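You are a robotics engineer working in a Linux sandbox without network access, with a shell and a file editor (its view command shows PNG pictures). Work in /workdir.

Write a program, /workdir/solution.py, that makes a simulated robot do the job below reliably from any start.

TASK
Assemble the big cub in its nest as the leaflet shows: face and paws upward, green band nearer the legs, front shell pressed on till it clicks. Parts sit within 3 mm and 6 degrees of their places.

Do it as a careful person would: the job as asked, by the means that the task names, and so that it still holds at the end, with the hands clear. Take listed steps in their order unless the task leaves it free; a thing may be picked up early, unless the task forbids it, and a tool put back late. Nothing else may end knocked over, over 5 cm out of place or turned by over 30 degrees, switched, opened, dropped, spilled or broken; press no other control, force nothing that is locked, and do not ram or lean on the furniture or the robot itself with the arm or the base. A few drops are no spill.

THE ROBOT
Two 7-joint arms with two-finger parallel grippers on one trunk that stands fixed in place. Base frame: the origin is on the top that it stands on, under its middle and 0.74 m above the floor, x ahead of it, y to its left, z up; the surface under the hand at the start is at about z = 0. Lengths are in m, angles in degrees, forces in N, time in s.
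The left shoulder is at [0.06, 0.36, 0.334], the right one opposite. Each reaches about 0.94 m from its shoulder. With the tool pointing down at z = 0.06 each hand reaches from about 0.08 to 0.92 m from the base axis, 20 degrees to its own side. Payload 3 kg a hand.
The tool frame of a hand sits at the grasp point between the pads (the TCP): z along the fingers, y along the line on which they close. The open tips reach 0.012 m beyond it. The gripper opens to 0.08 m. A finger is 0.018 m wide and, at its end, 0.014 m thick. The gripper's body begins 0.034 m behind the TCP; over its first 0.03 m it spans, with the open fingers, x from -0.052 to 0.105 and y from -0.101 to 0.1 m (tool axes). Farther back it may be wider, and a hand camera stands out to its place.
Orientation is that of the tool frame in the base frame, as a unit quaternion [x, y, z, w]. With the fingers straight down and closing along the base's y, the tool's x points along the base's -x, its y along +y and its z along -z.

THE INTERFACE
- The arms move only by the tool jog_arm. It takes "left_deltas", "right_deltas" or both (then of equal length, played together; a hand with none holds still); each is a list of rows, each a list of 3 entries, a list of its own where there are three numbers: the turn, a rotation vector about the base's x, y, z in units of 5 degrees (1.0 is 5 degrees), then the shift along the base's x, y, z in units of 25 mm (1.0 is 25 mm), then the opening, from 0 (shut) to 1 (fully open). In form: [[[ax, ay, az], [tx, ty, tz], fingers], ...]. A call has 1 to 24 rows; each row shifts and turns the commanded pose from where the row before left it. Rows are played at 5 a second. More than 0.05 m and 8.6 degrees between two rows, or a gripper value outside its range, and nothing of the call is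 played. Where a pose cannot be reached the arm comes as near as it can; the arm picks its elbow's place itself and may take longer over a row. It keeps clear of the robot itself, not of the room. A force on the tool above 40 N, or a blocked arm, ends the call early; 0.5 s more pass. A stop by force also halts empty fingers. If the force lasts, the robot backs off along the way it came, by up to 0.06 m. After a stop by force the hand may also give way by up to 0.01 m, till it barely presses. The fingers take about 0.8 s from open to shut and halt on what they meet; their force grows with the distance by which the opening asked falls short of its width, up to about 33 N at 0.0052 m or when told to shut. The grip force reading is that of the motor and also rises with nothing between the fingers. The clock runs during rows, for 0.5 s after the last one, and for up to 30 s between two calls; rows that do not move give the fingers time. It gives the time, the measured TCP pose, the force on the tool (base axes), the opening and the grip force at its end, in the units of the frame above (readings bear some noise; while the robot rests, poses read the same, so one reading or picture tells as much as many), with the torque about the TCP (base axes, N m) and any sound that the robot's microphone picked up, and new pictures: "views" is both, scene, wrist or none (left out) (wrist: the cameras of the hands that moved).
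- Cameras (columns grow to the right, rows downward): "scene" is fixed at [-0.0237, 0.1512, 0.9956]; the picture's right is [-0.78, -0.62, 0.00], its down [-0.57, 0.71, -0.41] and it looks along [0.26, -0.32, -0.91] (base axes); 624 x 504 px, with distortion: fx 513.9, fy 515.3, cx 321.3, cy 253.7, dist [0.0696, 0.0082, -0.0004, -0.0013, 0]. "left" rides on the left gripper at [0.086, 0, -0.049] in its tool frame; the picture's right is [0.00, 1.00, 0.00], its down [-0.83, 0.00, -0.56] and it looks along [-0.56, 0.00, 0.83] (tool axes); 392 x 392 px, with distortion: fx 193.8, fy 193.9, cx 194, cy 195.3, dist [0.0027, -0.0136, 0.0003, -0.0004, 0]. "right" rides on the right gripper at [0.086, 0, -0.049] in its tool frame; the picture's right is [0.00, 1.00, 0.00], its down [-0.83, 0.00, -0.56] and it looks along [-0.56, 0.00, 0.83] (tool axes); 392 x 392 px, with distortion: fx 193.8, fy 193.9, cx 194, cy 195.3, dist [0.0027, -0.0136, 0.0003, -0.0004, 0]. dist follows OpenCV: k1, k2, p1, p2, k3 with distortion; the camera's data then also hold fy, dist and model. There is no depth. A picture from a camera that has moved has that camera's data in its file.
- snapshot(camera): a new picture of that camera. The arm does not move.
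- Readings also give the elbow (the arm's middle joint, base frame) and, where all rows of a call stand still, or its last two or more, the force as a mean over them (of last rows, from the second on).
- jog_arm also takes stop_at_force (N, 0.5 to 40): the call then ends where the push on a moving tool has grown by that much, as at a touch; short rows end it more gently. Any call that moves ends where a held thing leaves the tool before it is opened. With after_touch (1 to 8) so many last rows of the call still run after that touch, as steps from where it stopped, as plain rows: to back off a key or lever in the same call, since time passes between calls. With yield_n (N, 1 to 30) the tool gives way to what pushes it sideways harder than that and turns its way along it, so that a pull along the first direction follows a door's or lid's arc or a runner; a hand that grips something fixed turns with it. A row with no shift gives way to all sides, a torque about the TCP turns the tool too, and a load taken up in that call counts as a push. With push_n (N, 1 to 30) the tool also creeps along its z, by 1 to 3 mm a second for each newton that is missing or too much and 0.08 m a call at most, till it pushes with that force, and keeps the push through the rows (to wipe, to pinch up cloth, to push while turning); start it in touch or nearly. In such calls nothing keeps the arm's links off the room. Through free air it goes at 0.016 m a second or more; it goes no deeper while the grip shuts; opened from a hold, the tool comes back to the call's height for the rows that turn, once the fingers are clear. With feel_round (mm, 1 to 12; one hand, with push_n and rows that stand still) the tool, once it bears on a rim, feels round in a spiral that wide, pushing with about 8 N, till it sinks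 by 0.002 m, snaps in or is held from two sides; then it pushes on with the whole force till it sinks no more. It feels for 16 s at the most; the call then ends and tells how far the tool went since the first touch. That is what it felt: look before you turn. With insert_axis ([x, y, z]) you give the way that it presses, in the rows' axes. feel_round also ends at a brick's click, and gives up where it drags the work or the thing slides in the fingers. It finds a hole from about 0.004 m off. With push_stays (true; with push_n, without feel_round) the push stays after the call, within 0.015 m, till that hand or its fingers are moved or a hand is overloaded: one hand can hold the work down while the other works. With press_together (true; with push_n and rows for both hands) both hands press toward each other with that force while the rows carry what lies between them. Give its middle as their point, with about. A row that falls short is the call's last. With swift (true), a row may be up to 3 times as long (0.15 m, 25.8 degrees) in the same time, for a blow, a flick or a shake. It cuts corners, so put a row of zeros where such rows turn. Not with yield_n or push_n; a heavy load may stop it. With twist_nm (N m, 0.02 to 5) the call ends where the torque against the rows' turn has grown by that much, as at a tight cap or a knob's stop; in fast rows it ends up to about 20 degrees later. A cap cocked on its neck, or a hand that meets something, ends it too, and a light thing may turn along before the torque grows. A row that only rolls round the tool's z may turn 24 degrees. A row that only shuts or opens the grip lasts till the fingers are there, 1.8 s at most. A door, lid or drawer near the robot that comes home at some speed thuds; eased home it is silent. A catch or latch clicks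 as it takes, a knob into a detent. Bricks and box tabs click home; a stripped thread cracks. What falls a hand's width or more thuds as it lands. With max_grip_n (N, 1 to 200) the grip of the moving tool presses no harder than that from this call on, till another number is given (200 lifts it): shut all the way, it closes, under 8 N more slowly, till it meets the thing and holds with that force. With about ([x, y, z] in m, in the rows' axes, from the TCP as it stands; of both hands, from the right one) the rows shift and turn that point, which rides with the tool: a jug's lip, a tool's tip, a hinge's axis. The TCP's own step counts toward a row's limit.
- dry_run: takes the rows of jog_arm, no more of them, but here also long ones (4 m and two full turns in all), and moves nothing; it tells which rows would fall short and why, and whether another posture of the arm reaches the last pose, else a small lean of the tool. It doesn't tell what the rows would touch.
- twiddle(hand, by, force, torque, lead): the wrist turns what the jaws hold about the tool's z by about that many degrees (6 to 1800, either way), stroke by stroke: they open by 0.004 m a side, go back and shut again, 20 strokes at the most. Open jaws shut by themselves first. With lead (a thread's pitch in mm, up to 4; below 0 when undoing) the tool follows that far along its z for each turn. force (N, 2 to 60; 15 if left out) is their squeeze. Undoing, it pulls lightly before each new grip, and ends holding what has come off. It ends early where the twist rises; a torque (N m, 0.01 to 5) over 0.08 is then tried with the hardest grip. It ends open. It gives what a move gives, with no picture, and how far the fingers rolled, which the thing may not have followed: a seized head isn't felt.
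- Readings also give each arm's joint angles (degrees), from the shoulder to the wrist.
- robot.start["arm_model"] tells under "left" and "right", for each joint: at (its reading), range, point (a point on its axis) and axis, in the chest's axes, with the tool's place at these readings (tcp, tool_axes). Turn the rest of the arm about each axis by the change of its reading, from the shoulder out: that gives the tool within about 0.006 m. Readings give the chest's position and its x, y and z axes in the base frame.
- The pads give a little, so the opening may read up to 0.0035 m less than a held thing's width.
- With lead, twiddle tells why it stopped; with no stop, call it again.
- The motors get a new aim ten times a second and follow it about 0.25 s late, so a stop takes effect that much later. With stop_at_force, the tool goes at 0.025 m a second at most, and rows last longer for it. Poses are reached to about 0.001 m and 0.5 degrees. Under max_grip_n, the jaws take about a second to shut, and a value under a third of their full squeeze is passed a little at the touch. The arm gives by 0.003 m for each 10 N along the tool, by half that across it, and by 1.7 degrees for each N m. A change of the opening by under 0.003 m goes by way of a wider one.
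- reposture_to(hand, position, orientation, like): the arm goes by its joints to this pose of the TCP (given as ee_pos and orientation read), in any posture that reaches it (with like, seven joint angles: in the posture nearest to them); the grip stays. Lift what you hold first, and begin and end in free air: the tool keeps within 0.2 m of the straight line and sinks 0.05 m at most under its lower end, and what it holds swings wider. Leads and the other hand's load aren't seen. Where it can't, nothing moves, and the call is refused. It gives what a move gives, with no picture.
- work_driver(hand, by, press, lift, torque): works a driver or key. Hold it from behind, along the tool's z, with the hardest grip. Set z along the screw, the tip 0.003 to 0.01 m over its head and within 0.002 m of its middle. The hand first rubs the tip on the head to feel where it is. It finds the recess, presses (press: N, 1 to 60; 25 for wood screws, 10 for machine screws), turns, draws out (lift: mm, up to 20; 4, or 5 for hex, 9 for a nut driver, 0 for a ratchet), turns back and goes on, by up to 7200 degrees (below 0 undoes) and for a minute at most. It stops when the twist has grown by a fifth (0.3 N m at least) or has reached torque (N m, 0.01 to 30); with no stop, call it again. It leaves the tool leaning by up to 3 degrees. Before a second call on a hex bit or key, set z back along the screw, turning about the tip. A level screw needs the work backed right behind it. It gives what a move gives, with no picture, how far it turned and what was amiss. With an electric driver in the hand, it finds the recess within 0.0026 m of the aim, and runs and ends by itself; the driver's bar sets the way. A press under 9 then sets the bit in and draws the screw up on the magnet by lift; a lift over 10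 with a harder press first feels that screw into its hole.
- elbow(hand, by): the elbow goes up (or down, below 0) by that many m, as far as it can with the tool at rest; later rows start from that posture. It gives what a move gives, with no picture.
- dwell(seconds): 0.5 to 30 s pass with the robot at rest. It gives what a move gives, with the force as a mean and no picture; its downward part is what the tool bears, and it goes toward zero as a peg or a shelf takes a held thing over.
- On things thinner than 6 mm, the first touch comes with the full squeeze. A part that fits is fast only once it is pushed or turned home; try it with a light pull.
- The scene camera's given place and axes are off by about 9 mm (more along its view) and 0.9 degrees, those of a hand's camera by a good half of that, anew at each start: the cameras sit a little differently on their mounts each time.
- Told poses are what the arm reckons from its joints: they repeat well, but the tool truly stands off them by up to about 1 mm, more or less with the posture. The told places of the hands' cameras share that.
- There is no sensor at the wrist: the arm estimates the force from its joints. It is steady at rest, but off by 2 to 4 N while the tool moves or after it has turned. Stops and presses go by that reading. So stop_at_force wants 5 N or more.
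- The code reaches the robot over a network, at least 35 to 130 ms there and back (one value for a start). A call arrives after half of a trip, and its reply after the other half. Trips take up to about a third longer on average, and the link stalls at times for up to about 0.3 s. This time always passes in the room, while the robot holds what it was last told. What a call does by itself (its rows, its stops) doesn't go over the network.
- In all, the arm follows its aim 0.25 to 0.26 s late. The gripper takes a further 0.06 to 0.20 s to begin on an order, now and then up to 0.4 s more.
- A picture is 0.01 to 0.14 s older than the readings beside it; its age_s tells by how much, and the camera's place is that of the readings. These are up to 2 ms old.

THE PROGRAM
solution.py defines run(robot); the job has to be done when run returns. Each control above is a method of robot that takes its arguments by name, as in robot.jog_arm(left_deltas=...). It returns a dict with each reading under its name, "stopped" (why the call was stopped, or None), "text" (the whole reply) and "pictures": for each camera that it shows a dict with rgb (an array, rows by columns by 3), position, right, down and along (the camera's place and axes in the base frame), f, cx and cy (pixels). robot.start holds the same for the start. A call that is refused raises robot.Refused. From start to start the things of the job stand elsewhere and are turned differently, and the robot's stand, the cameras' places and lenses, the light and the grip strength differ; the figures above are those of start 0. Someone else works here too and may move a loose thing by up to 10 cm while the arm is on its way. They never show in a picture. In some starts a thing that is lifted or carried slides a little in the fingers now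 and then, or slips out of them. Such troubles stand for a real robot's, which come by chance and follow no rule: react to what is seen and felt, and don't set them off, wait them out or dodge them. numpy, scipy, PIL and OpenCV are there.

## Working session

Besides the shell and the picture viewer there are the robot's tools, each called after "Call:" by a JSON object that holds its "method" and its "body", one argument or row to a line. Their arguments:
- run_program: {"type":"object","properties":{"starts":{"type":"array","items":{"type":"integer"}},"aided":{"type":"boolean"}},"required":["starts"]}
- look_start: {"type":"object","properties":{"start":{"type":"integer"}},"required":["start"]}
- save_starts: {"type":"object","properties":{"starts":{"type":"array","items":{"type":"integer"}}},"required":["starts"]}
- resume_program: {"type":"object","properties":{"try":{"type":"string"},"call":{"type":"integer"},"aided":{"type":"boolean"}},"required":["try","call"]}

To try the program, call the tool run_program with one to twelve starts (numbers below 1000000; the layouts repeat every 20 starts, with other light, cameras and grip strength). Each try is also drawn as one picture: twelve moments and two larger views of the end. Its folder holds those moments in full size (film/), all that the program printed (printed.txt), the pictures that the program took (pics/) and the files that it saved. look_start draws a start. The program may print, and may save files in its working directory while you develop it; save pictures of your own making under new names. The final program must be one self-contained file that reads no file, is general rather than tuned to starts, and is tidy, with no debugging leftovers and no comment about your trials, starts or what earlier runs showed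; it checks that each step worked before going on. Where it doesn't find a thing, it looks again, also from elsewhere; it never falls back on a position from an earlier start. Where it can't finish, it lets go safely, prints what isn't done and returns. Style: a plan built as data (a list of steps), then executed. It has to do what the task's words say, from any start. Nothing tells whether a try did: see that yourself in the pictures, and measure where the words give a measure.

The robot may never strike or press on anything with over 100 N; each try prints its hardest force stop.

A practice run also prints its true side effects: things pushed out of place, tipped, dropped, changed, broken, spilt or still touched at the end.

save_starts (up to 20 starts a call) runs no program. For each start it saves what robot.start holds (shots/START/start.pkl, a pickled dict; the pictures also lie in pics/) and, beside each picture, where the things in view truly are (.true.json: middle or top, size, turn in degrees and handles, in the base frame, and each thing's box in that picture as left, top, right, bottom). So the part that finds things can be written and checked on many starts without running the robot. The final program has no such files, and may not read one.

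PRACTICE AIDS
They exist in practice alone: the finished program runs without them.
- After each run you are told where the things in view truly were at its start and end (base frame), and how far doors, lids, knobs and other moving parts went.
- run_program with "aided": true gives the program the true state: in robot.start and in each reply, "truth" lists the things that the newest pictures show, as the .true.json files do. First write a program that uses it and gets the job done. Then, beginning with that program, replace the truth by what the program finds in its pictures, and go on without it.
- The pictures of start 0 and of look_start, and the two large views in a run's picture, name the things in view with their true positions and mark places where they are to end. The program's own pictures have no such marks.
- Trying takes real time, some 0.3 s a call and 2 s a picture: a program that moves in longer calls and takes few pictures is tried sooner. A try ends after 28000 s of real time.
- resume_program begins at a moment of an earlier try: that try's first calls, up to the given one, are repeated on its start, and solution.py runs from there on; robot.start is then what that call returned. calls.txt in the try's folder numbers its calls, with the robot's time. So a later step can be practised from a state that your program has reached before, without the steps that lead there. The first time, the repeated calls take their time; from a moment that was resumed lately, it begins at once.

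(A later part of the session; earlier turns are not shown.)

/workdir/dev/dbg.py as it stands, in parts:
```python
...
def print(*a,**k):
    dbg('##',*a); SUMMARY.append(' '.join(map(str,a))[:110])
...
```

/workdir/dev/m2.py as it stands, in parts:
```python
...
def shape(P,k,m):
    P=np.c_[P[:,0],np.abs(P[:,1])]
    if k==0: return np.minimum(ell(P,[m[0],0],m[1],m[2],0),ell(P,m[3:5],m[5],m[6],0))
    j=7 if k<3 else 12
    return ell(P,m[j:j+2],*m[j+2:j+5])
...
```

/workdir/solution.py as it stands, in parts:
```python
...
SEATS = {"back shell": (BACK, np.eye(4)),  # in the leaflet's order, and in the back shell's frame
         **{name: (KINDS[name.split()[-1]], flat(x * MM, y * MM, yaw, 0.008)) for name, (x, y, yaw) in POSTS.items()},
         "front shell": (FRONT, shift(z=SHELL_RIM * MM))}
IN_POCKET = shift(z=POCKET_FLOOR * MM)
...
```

```bash
cd /workdir; sed -n 1385,1640p solution.py
```

```text
        self.loose, self.fitted = [], {}  # the parts on the table, and those on their seats
        self.held = self.grasp = None
        self.last_seen = []  # where parts went missing
        self.riddles = []  # where something was seen but not made out
        self.amiss = []  # the seats that were found empty at the last check
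        self.shaken = False  # whether the parts put in may have been knocked since they were last checked
        self.trying, self.failures = None, collections.Counter()  # of grasps

    # -- what is where

    @property
    def clicked(self):
        return any("snap" in hand.heard for hand in self.hands.values())

    @property
    def nearest_hand(self):
        return min(self.hands.values(), key=lambda hand: hand.parked)

    def scene(self, *without):
        """The shapes and poses of all that is known, the nest first, but for some parts."""
        parts = [*self.fitted.values(), *self.loose, *([self.held] if self.held else [])]
        return [(NEST, self.nest), (LEAFLET, self.leaflet @ turn("y", LEAFLET_LEAN)), (MAST, np.eye(4)),
                *(part.item for part in parts if part not in without)]

    def update_room(self):
        parts = [*self.loose, *self.fitted.values()]
        self.room.clouds = {part: apply(part.place, part.kind.shape.cloud) for part in parts}

    def seat(self, name):
        """Where a part belongs. Limbs and the head share out any skew of the back shell in the nest."""
        if name == "back shell":
            return self.nest @ IN_POCKET
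        skew = 0 if name == "front shell" else self.skew("back shell")
        return self.fitted["back shell"].place @ SEATS[name][1] @ turn("z", -skew / 2)

    def skew(self, name):
        return yaw_of(inv(self.seat(name)) @ self.fitted[name].place)

    def seated(self, name, part):
        error = inv(self.seat(name)) @ part.place
        return part.kind is SEATS[name][0] and np.linalg.norm(error[:3, 3]) < 0.0028 and tilt_of(error) < 7 and \
            abs(yaw_of(error)) < 22

    def settled(self, name, place):
        """Where a part is that seems to be at this place on its seat: a post lets it turn, but not move."""
        kind, seat = SEATS[name][0], self.seat(name)
        if kind in (BACK, FRONT):
            return level(place, seat[2, 3]) if kind is BACK else seat
        x, y, _ = apply(inv(seat) @ place, kind.bulk)
        return seat @ turn("z", np.degrees(np.arctan2(y, x)))

    def sight_nest(self, look):
        """Moves the nest, with all that is in it, to where this picture shows it."""
        items = [(NEST, self.nest), *(part.item for part in self.fitted.values())]
        whole = Shape([(apply(inv(self.nest) @ m, s.points) / MM, s.faces, s.paint) for s, m in items])
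        others, usual = self.scene(*self.fitted.values())[1:], self.nest_for[look.hand]
        searches = ((1.5, 5, inv(usual) @ self.nest), (1.5, 5, np.eye(4)), (4, 14, np.eye(4)))
        fit = best_fit(0.7, (Fit(look, whole, usual, spreads(mm, mm, mm * 0.7, 0.1, 0.1, 0.5), others, reach,
                                 nudge=nudge) for mm, reach, nudge in searches))
        if fit.match > 0.45:
            step = level(fit.place, fit.place[2, 3]) @ inv(self.nest)
            self.nest = step @ self.nest
            for part in self.fitted.values():
                part.place = step @ part.place
        return fit.match > 0.45

    def notice(self, look):
        """Brings the list of loose parts up to date with a picture, and gives those that it shows."""
        resting = [part for part in self.loose if part.doubt]
        finder = Finder(look, self.scene(*resting), resting)
        seen = finder.parts()
        self.riddles += finder.riddles
        for old in resting:
            same = [part for part in seen if np.linalg.norm(part.bulk - old.bulk) < 0.02]
            if same and old.doubt < 0.8 * same[0].doubt and np.linalg.norm(same[0].bulk - old.bulk) < 0.004:
                seen.remove(same[0])
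            elif same or look.read_at(cv2.erode(finder.bare.astype(np.uint8), np.ones((5, 5))), old.bulk):
                self.loose.remove(old)
                self.last_seen += [] if same else [old.bulk]
        self.loose += seen
        self.update_room()
        return seen

    def missing(self):
        wanted = collections.Counter(kind for name, (kind, _) in SEATS.items() if name not in self.fitted)
        return wanted - collections.Counter(part.kind for part in self.loose)

    def strays(self):
        return [part for part in self.loose if nest_gap(self.nest, part.bulk) < 0]

    def search(self):
        """Looks from ever more places till every part is accounted for."""
        close = [(side, (x + dx, y, 0.24), (x, y)) for x, y, _ in self.last_seen[-1:] for dx in (-0.04, 0.06)
                for side in sorted(self.hands, key=lambda s: self.hands[s].parked)]
        studied = []

        def study_riddles(within):
            for spot in sorted(self.riddles, key=lambda spot: nest_gap(self.nest, spot)):
                new = cKDTree([*studied, *(part.bulk for part in self.loose), (0, 0, 0)]).query(spot)[0] > 0.035
                likely = nest_gap(self.nest, spot) < within and -0.03 < spot[0] < self.leaflet[0, 3] + 0.02
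                if self.missing() and likely and new and len(studied) < 5:
                    studied.append(spot)
                    self.study(spot)

        for side, eye, target in close + OUTLOOKS:
            study_riddles(0.03)
            if self.missing():
                with contextlib.suppress(Trouble):
                    self.notice(self.hands[side].gaze(eye, (*target, 0)))
        self.riddles.append(self.nest[:3, 3] + (0, 0, 0.03))
        study_riddles(0.4)
        self.last_seen, self.riddles = [], []

    def study(self, spot):
        """Looks at a spot from all round for a missing part that may lie in any way, or may have fallen into place."""
        looks = []
        for hand, offset in itertools.product(sorted(self.hands.values(), key=lambda hand: hand.parked), SIDE_VIEWS):
            if len(looks) < 4:
                with contextlib.suppress(Trouble):
                    looks.append(hand.gaze(spot + offset, spot, opening=FULL_OPENING))
                    self.inspect(looks[-1])
        seats = [Part(kind, self.seat(name) @ turn("z", yaw)) for name, (kind, _) in SEATS.items()
                 if name not in self.fitted and (self.fitted or kind is BACK) and kind in self.missing()
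                 for yaw in {BACK: (0, 15, -15, 180), FRONT: (0, 180)}.get(kind, (0,))]
        part = Riddle(looks, self.scene(), spot).solve(self.missing(), seats) if len(looks) > 2 else None
        self.loose += [part] if part else []
        self.update_room()

    # -- the first steps

    def draw_back(self):
        for hand in self.hands.values():
            if hand.tool[0, 3] > 0.32:
                hand.glide(shift(-0.02, 0, 0.03) @ hand.aim)
                hand.glide(shift(0.3, hand.aim[1, 3], 0.42) @ DOWN, step=0.025)
        if any(hand.tool[0, 3] > 0.32 for hand in self.hands.values()):
            raise Trouble("the hands did not come back from the leaflet")

    def find_fixtures(self):
        self.outlooks = []
        for side, eye, target in OUTLOOKS:
            with contextlib.suppress(Trouble):
                self.outlooks.append(self.hands[side].gaze(eye, (*target, 0), opening=0))
                nest = find_nest(self.outlooks[-1])
                self.nest = self.nest if nest is None else level(nest)
            if len(self.outlooks) > 1 and self.nest is not None and self.set_fixtures():
                return
        raise Trouble("found no nest or no leaflet")

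    def set_fixtures(self):
        self.leaflet = find_leaflet(self.outlooks)
        if self.leaflet is not None:
            self.room.set_leaflet(self.leaflet @ shift(-0.003), 0.215)
            self.room.boxes["nest"] = (self.nest, *NEST_BOX)
            self.room.boxes["nest's lugs"] = (self.nest, (-0.013, -0.098, -1), (0.013, 0.098, 0.007))
        return self.leaflet is not None

    def calibrate_camera(self, side):
        hand, sightings, middle = self.hands[side], [], self.nest[:3, 3]
        for offset in NEST_VIEWS:
            with contextlib.suppress(Trouble):
                look = hand.gaze(middle + offset, middle + (0.03, 0, 0), opening=FULL_OPENING)
                place = find_nest(look)
                sightings += [] if place is None else [(look, place)]
            if len(sightings) == 4:
                self.nest = self.nest_for[hand] = calibrate(hand, sightings)
                return
        raise Trouble(f"the {side} camera did not see the nest from enough sides")

    def find_parts(self):
        if not self.set_fixtures():
            raise Trouble("found no leaflet")
        for look in self.outlooks:
            self.notice(look)
        self.search()
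        if self.missing():
            print("not found yet:", ", ".join(kind.name for kind in self.missing()))
        self.room.boxes.pop("parts not seen yet", None)

    # -- choosing grasps

    def usable(self, grasps, place, height, without=(), spare=0.0):
        """Those grasps that can come down from a height to a part at this place, with opening, posture and cost."""
        gap, aside, found = self.room.survey(without), self.room.survey(without, floor=-1), []
        for hand in self.hands.values():
            chains, clear = [], []
            for grasp in (g for g in grasps if g.hand is hand):
                chain, ways = np.array([shift(z=h) @ place @ grasp.frame for h in (height, 0)]), []
                for play, cost in PLAYS:
                    opening = min(grasp.width + play, FULL_OPENING)
                    if hand.tool_slack(gap, chain, opening, NO_LOAD, spare).min() > 0:
                        lack = -hand.tool_slack(aside, chain, opening, NO_LOAD, 0.0025).min() if without else 0
                        cost += 50000 * max(lack, 0) + (0 if in_sight(chain) else 200)
                        ways.append(grasp.varied(opening=opening, cost=grasp.cost + cost))
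                clear += [min(ways, key=lambda way: way.cost)] if ways else []
                chains += [chain] if ways else []
            found += [grasp.varied(posture=posture, cost=grasp.cost + cost) for grasp, posture, cost
                      in zip(clear, *hand.postures_for(chains) if chains else ((), ())) if np.isfinite(cost)]
        return found

    def cheapest(self, grasps, *visits):
        """The best of some grasps that is usable for all these visits, as for the last; None if there is none."""
        grasps = [grasp.varied(cost=grasp.cost + 70 * self.failures[grasp.key]) for grasp in grasps]
        grasps, found = sorted(grasps, key=lambda g: g.cost), []
        for first in range(0, len(grasps), 16):
            batch = grasps[first:first + 16]
            if any(grasp.cost < batch[0].cost + 50 * len(visits) for grasp in found):
                break
            for visit in visits:
                batch = self.usable(batch, *visit)
            found += batch
        return min(found, key=lambda g: g.cost, default=None)

    def seating_grasps(self, part, name):
        """The grasps of a part, as it lies, with which it might be put on a seat."""
        over = np.array([shift(z=z) @ self.seat(name) for z in (0, CARRY)])
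        return [grasp.varied(seats=True) for grasp in grasps_of(part, part.kind.holds, self.hands.values())
                if grasp.frame[2, 2] < -0.6 and abs(grasp.frame[2, 1]) < 0.15 and self.failures[grasp.key] < 2
                and in_sight(over @ grasp.frame)]

    def direct_grasp(self, part, name):
        """The best grasp that takes a part to its seat."""
        return self.cheapest(self.seating_grasps(part, name), (self.seat(name), CARRY), (part.place, HOVER, [part]))

    def best_roll(self, part):
        """The best way to roll a fallen limb where it lies."""
        if part.kind.barrel and tilt_of(part.place) > 45 and part.bulk[2] < 0.012 and abs(part.place[2, 0]) < 0.2:
            gap, sketch = self.room.survey([part], floor=-1), part.kind.shape.sketch
            rolls = [roll for roll, swept in rolls_of(part, self.hands.values())
                     if gap(apply(swept, sketch), 0 * sketch[:, 0]).min() > 0.004 and self.failures[roll.key] < 3]
            ends = [roll.varied(frame=roll.frame @ shift(y=roll.stroke), stroke=-roll.stroke) for roll in rolls]
            rolls = [end.varied(frame=end.frame @ shift(y=end.stroke), stroke=-end.stroke)
                     for end in self.usable(ends, part.place, HOVER, [part])]
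            return self.cheapest(rolls, (part.place, HOVER, [part]))

    def any_grasp(self, part):
        """The best grasp to take a part elsewhere, and to turn it over if it is upside down."""
        grasps = [grasp.varied(cost=grasp.cost + min(cost for _, cost in poises(part.kind, grasp)))
                  for grasp in grasps_of(part, part.kind.any_holds, self.hands.values())]
        return self.cheapest(grasps, (part.place, HOVER, [part]))

    def choose(self, name):
        """The loose part to take next and the grasp for it: one for this seat, unless another lies in the nest."""
        kind = SEATS[name][0]
        parts = self.strays() or [part for part in self.loose if part.kind is kind]
        for way in (lambda part: part.kind is kind and self.direct_grasp(part, name), self.best_roll, self.any_grasp):
            options = [(part, grasp) for part in parts if (grasp := way(part))]
            if options:
                return min(options, key=lambda option: option[1].cost)
        for part in parts:
            self.forget(part)
        raise Trouble(f"found no {(parts[0].kind if parts else kind).name} that a hand can take")

    # -- taking a part

    def hover(self, part, grasp):
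```

```bash
cd /workdir; cat > /tmp/bow.py <<'E'
import glob, json, sys, cv2, numpy as np
for s in (103,106,107,105,109):
    d=glob.glob(f'runs/03[789]_start{s}')[0]; print(s)
    for f in sorted(glob.glob(d+'/pics/*_[lr]*.png'))[-(13 if s==103 else 9):]:
        c=json.load(open(f[:-4]+'.json')); im=cv2.imread(f); hsv=cv2.cvtColor(im,cv2.COLOR_BGR2HSV)
        def ground(mask,z):
            n,l,st,ce=cv2.connectedComponentsWithStats(mask.astype('u1'))
            if n<2: return None
            k=1+st[1:,4].argmax()
            if st[k,4]<40: return None
            v,u=np.nonzero(l==k)
            r=np.array(c['along'])+np.outer((u-c['cx'])/c['f'],c['right'])+np.outer((v-c['cy'])/c['f'],c['down'])
            P=c['position']+r*((z-c['position'][2])/r[:,2])[:,None]
            return (np.percentile(P[:,1],2)+np.percentile(P[:,1],98))/2
        bow=ground((hsv[...,0]>122)&(hsv[...,0]<150)&(hsv[...,1]>90)&(hsv[...,2]>25),.046)
        band=ground((hsv[...,0]>55)&(hsv[...,0]<88)&(hsv[...,1]>90)&(hsv[...,2]>25),.036)
        print('  ',f.split('/')[-1],np.round(c['position'],3),np.round(c['along'],2),None if bow is None or band is None else round((bow-band)*1e3,1))
E
python3 /tmp/bow.py
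```

```text
103
   291_right.png [0.203 0.028 0.11 ] [ 0.57  0.02 -0.82] -12.5
   293_right.png [0.203 0.028 0.102] [ 0.57  0.01 -0.82] -19.8
   305_right.png [0.203 0.027 0.124] [ 0.57  0.02 -0.82] 7.7
   308_right.png [0.262 0.03  0.169] [ 0.32 -0.   -0.95] 1.9
   312_right.png [0.336 0.046 0.102] [-0.63 -0.29 -0.72] 2.3
   316_right.png [0.334 0.046 0.067] [-0.63 -0.29 -0.72] None
   322_right.png [0.331 0.052 0.103] [-0.6  -0.36 -0.72] 2.3
   330_left.png [0.278 0.056 0.131] [ 0.19 -0.36 -0.91] -5.1
   333_left.png [0.28  0.056 0.096] [ 0.18 -0.36 -0.91] -3.4
   339_left.png [0.284 0.058 0.132] [ 0.15 -0.38 -0.91] -6.2
   344_left.png [0.258 0.02  0.12 ] [ 0.55  0.09 -0.83] 9.2
   348_left.png [0.258 0.021 0.086] [ 0.55  0.09 -0.83] 10.7
   354_left.png [0.257 0.03  0.12 ] [ 0.56  0.01 -0.83] 1.5
106
   299_right.png [0.147 0.027 0.101] [ 0.57  0.01 -0.82] 38.4
   309_right.png [0.147 0.028 0.124] [ 0.58  0.01 -0.82] 7.0
   312_right.png [0.208 0.029 0.17 ] [ 0.32  0.   -0.95] 6.7
   317_right.png [0.281 0.047 0.102] [-0.63 -0.3  -0.72] None
   320_right.png [0.281 0.046 0.068] [-0.63 -0.3  -0.72] None
   327_right.png [0.278 0.051 0.102] [-0.6  -0.35 -0.72] None
   333_right.png [0.204 0.024 0.12 ] [ 0.56  0.04 -0.83] 6.9
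   336_right.png [0.205 0.024 0.086] [ 0.56  0.05 -0.83] 8.3
   342_right.png [0.205 0.03  0.121] [ 0.56 -0.01 -0.83] 0.6
107
   323_right.png [0.199 0.084 0.102] [ 0.57 -0.02 -0.82] -24.5
   333_right.png [0.199 0.083 0.124] [ 0.57 -0.03 -0.82] -6.3
   336_right.png [0.258 0.08  0.17 ] [ 0.32  0.   -0.95] -11.5
   341_right.png [0.278 0.053 0.132] [ 0.18  0.37 -0.91] -5.8
   344_right.png [0.277 0.053 0.097] [ 0.18  0.36 -0.91] -4.8
   351_right.png [0.283 0.05  0.132] [ 0.14  0.39 -0.91] -5.0
   356_right.png [0.254 0.084 0.12 ] [ 0.56 -0.04 -0.83] -5.4
   360_right.png [0.255 0.083 0.086] [ 0.56 -0.04 -0.83] -4.3
   367_right.png [0.255 0.08  0.121] [ 0.56  0.01 -0.83] 0.8
105
   396_right.png [0.209 0.031 0.17 ] [ 0.31 -0.   -0.95] -126.6
   400_right.png [0.24  0.197 0.097] [ 0.56 -0.06 -0.83] None
   403_right.png [0.241 0.197 0.063] [ 0.56 -0.06 -0.83] None
   407_right.png [0.241 0.197 0.098] [ 0.56 -0.06 -0.83] None
   410_right.png [0.15 0.03 0.12] [ 0.56  0.   -0.83] None
   412_right.png [0.15  0.029 0.108] [ 0.57  0.01 -0.82] 64.3
   414_right.png [0.15  0.03  0.102] [ 0.56  0.   -0.83] 25.7
   423_right.png [0.15  0.03  0.125] [ 0.57 -0.   -0.82] 0.5
   426_right.png [0.208 0.031 0.17 ] [ 0.31 -0.   -0.95] -6.2
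109
   274_right.png [0.259 0.081 0.17 ] [ 0.32  0.   -0.95] -120.7
   278_right.png [0.265 0.243 0.097] [ 0.55 -0.13 -0.83] None
   281_right.png [0.267 0.245 0.063] [ 0.54 -0.14 -0.83] None
   285_right.png [0.266 0.244 0.098] [ 0.54 -0.14 -0.83] None
   289_right.png [0.199 0.084 0.119] [ 0.57 -0.02 -0.82] None
   291_right.png [0.2   0.082 0.109] [ 0.57 -0.02 -0.82] -9.3
   293_right.png [0.199 0.083 0.102] [ 0.57 -0.02 -0.82] -7.1
   303_right.png [0.2   0.083 0.124] [ 0.57 -0.02 -0.82] -1.3
   307_right.png [0.259 0.081 0.169] [ 0.32 -0.   -0.95] -6.6
```

```bash
cd /workdir; python3 - <<'E'
import numpy as np
# true end middles in mm: back, arm, arm, leg, leg, head, front
T={100:[290,-20,306,14,307,-52,255,1,255,-40,335,-19,290,-20],101:[241,30,257,63,257,-3,205,12,207,51,286,30,241,30],
102:[290,-20,305,-54,306,13,255,0,255,-40,335,-21,290,-20],103:[290,30,306,63,308,-3,255,49,257,8,335,31,290,30],
104:[240,30,255,63,257,-4,206,9,205,49,285,31,240,30],105:[241,30,257,-3,257,63,206,10,207,51,286,30,241,30],
106:[241,29,257,63,257,-3,206,49,206,10,286,29,241,29],107:[290,80,307,47,307,113,256,100,256,61,335,81,290,80],
108:[291,-21,307,-54,307,13,256,0,256,-40,336,-20,291,-21],109:[290,80,307,113,306,47,255,61,256,101,335,79,290,80],
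110:[291,-20,306,14,307,-53,256,0,256,-40,335,-19,291,-20],111:[291,80,307,47,306,114,256,59,256,100,335,80,291,80],
112:[290,130,307,164,306,97,255,150,256,110,336,131,290,130],113:[240,80,256,114,258,47,205,100,206,59,285,81,240,80],
114:[291,30,306,64,307,-4,256,50,256,9,335,30,291,30],115:[140,-19,157,14,156,-53,106,1,105,-39,185,-21,140,-19],
116:[240,30,256,-2,256,64,205,50,206,9,285,31,240,30],117:[241,31,257,-3,256,64,206,50,206,10,286,31,241,31],
118:[240,30,255,64,257,-3,205,50,206,10,285,30,240,30],119:[289,79,305,46,306,113,255,60,255,101,334,79,289,79]}
import solution as S
nom=np.array([(S.IN_POCKET@m@np.r_[k.shape.points.min(0)/2+k.shape.points.max(0)/2,1])[:2]*1e3 for k,m in S.SEATS.values()]); print(dict(zip(S.SEATS,nom.round(1).tolist())))
O=[]
for s,r in T.items():
    p=np.array(r,float).reshape(7,2); c=np.round((p[0]-(40,30))/50)*50+(40,30); o=p-c
    o[1:3]=o[1:3][np.argsort(o[1:3,1])]; o[3:5]=o[3:5][np.argsort(o[3:5,1])]; O.append(o)
O=np.array(O); m=O.mean(0); print(m.round(1).tolist())
d=np.linalg.norm(O-m,axis=2); print(dict(zip(T,d.max(1).round(1)))); print(d.max())
E
md5sum solution.py
```

```text
{'back shell': [0.0, 0.0], 'left leg': [-34.2, 20.2], 'right leg': [-34.2, -20.2], 'left arm': [16.3, 33.5], 'right arm': [16.3, -33.5], 'head': [45.5, 0.0], 'front shell': [0.0, 0.0]}
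[[0.4, -0.0], [16.7, -33.2], [16.3, 33.5], [-34.2, -20.1], [-34.4, 20.2], [45.2, 0.2], [0.4, -0.0]]
{100: np.float64(1.2), 101: np.float64(2.2), 102: np.float64(1.9), 103: np.float64(2.3), 104: np.float64(1.4), 105: np.float64(1.6), 106: np.float64(1.4), 107: np.float64(1.1), 108: np.float64(1.2), 109: np.float64(1.3), 110: np.float64(0.8), 111: np.float64(0.9), 112: np.float64(1.1), 113: np.float64(1.3), 114: np.float64(0.9), 115: np.float64(1.3), 116: np.float64(1.3), 117: np.float64(1.2), 118: np.float64(1.4), 119: np.float64(1.9)}
2.2743130831088303
7e322a95aed3f350822a04093e2bb1bb  solution.py
```

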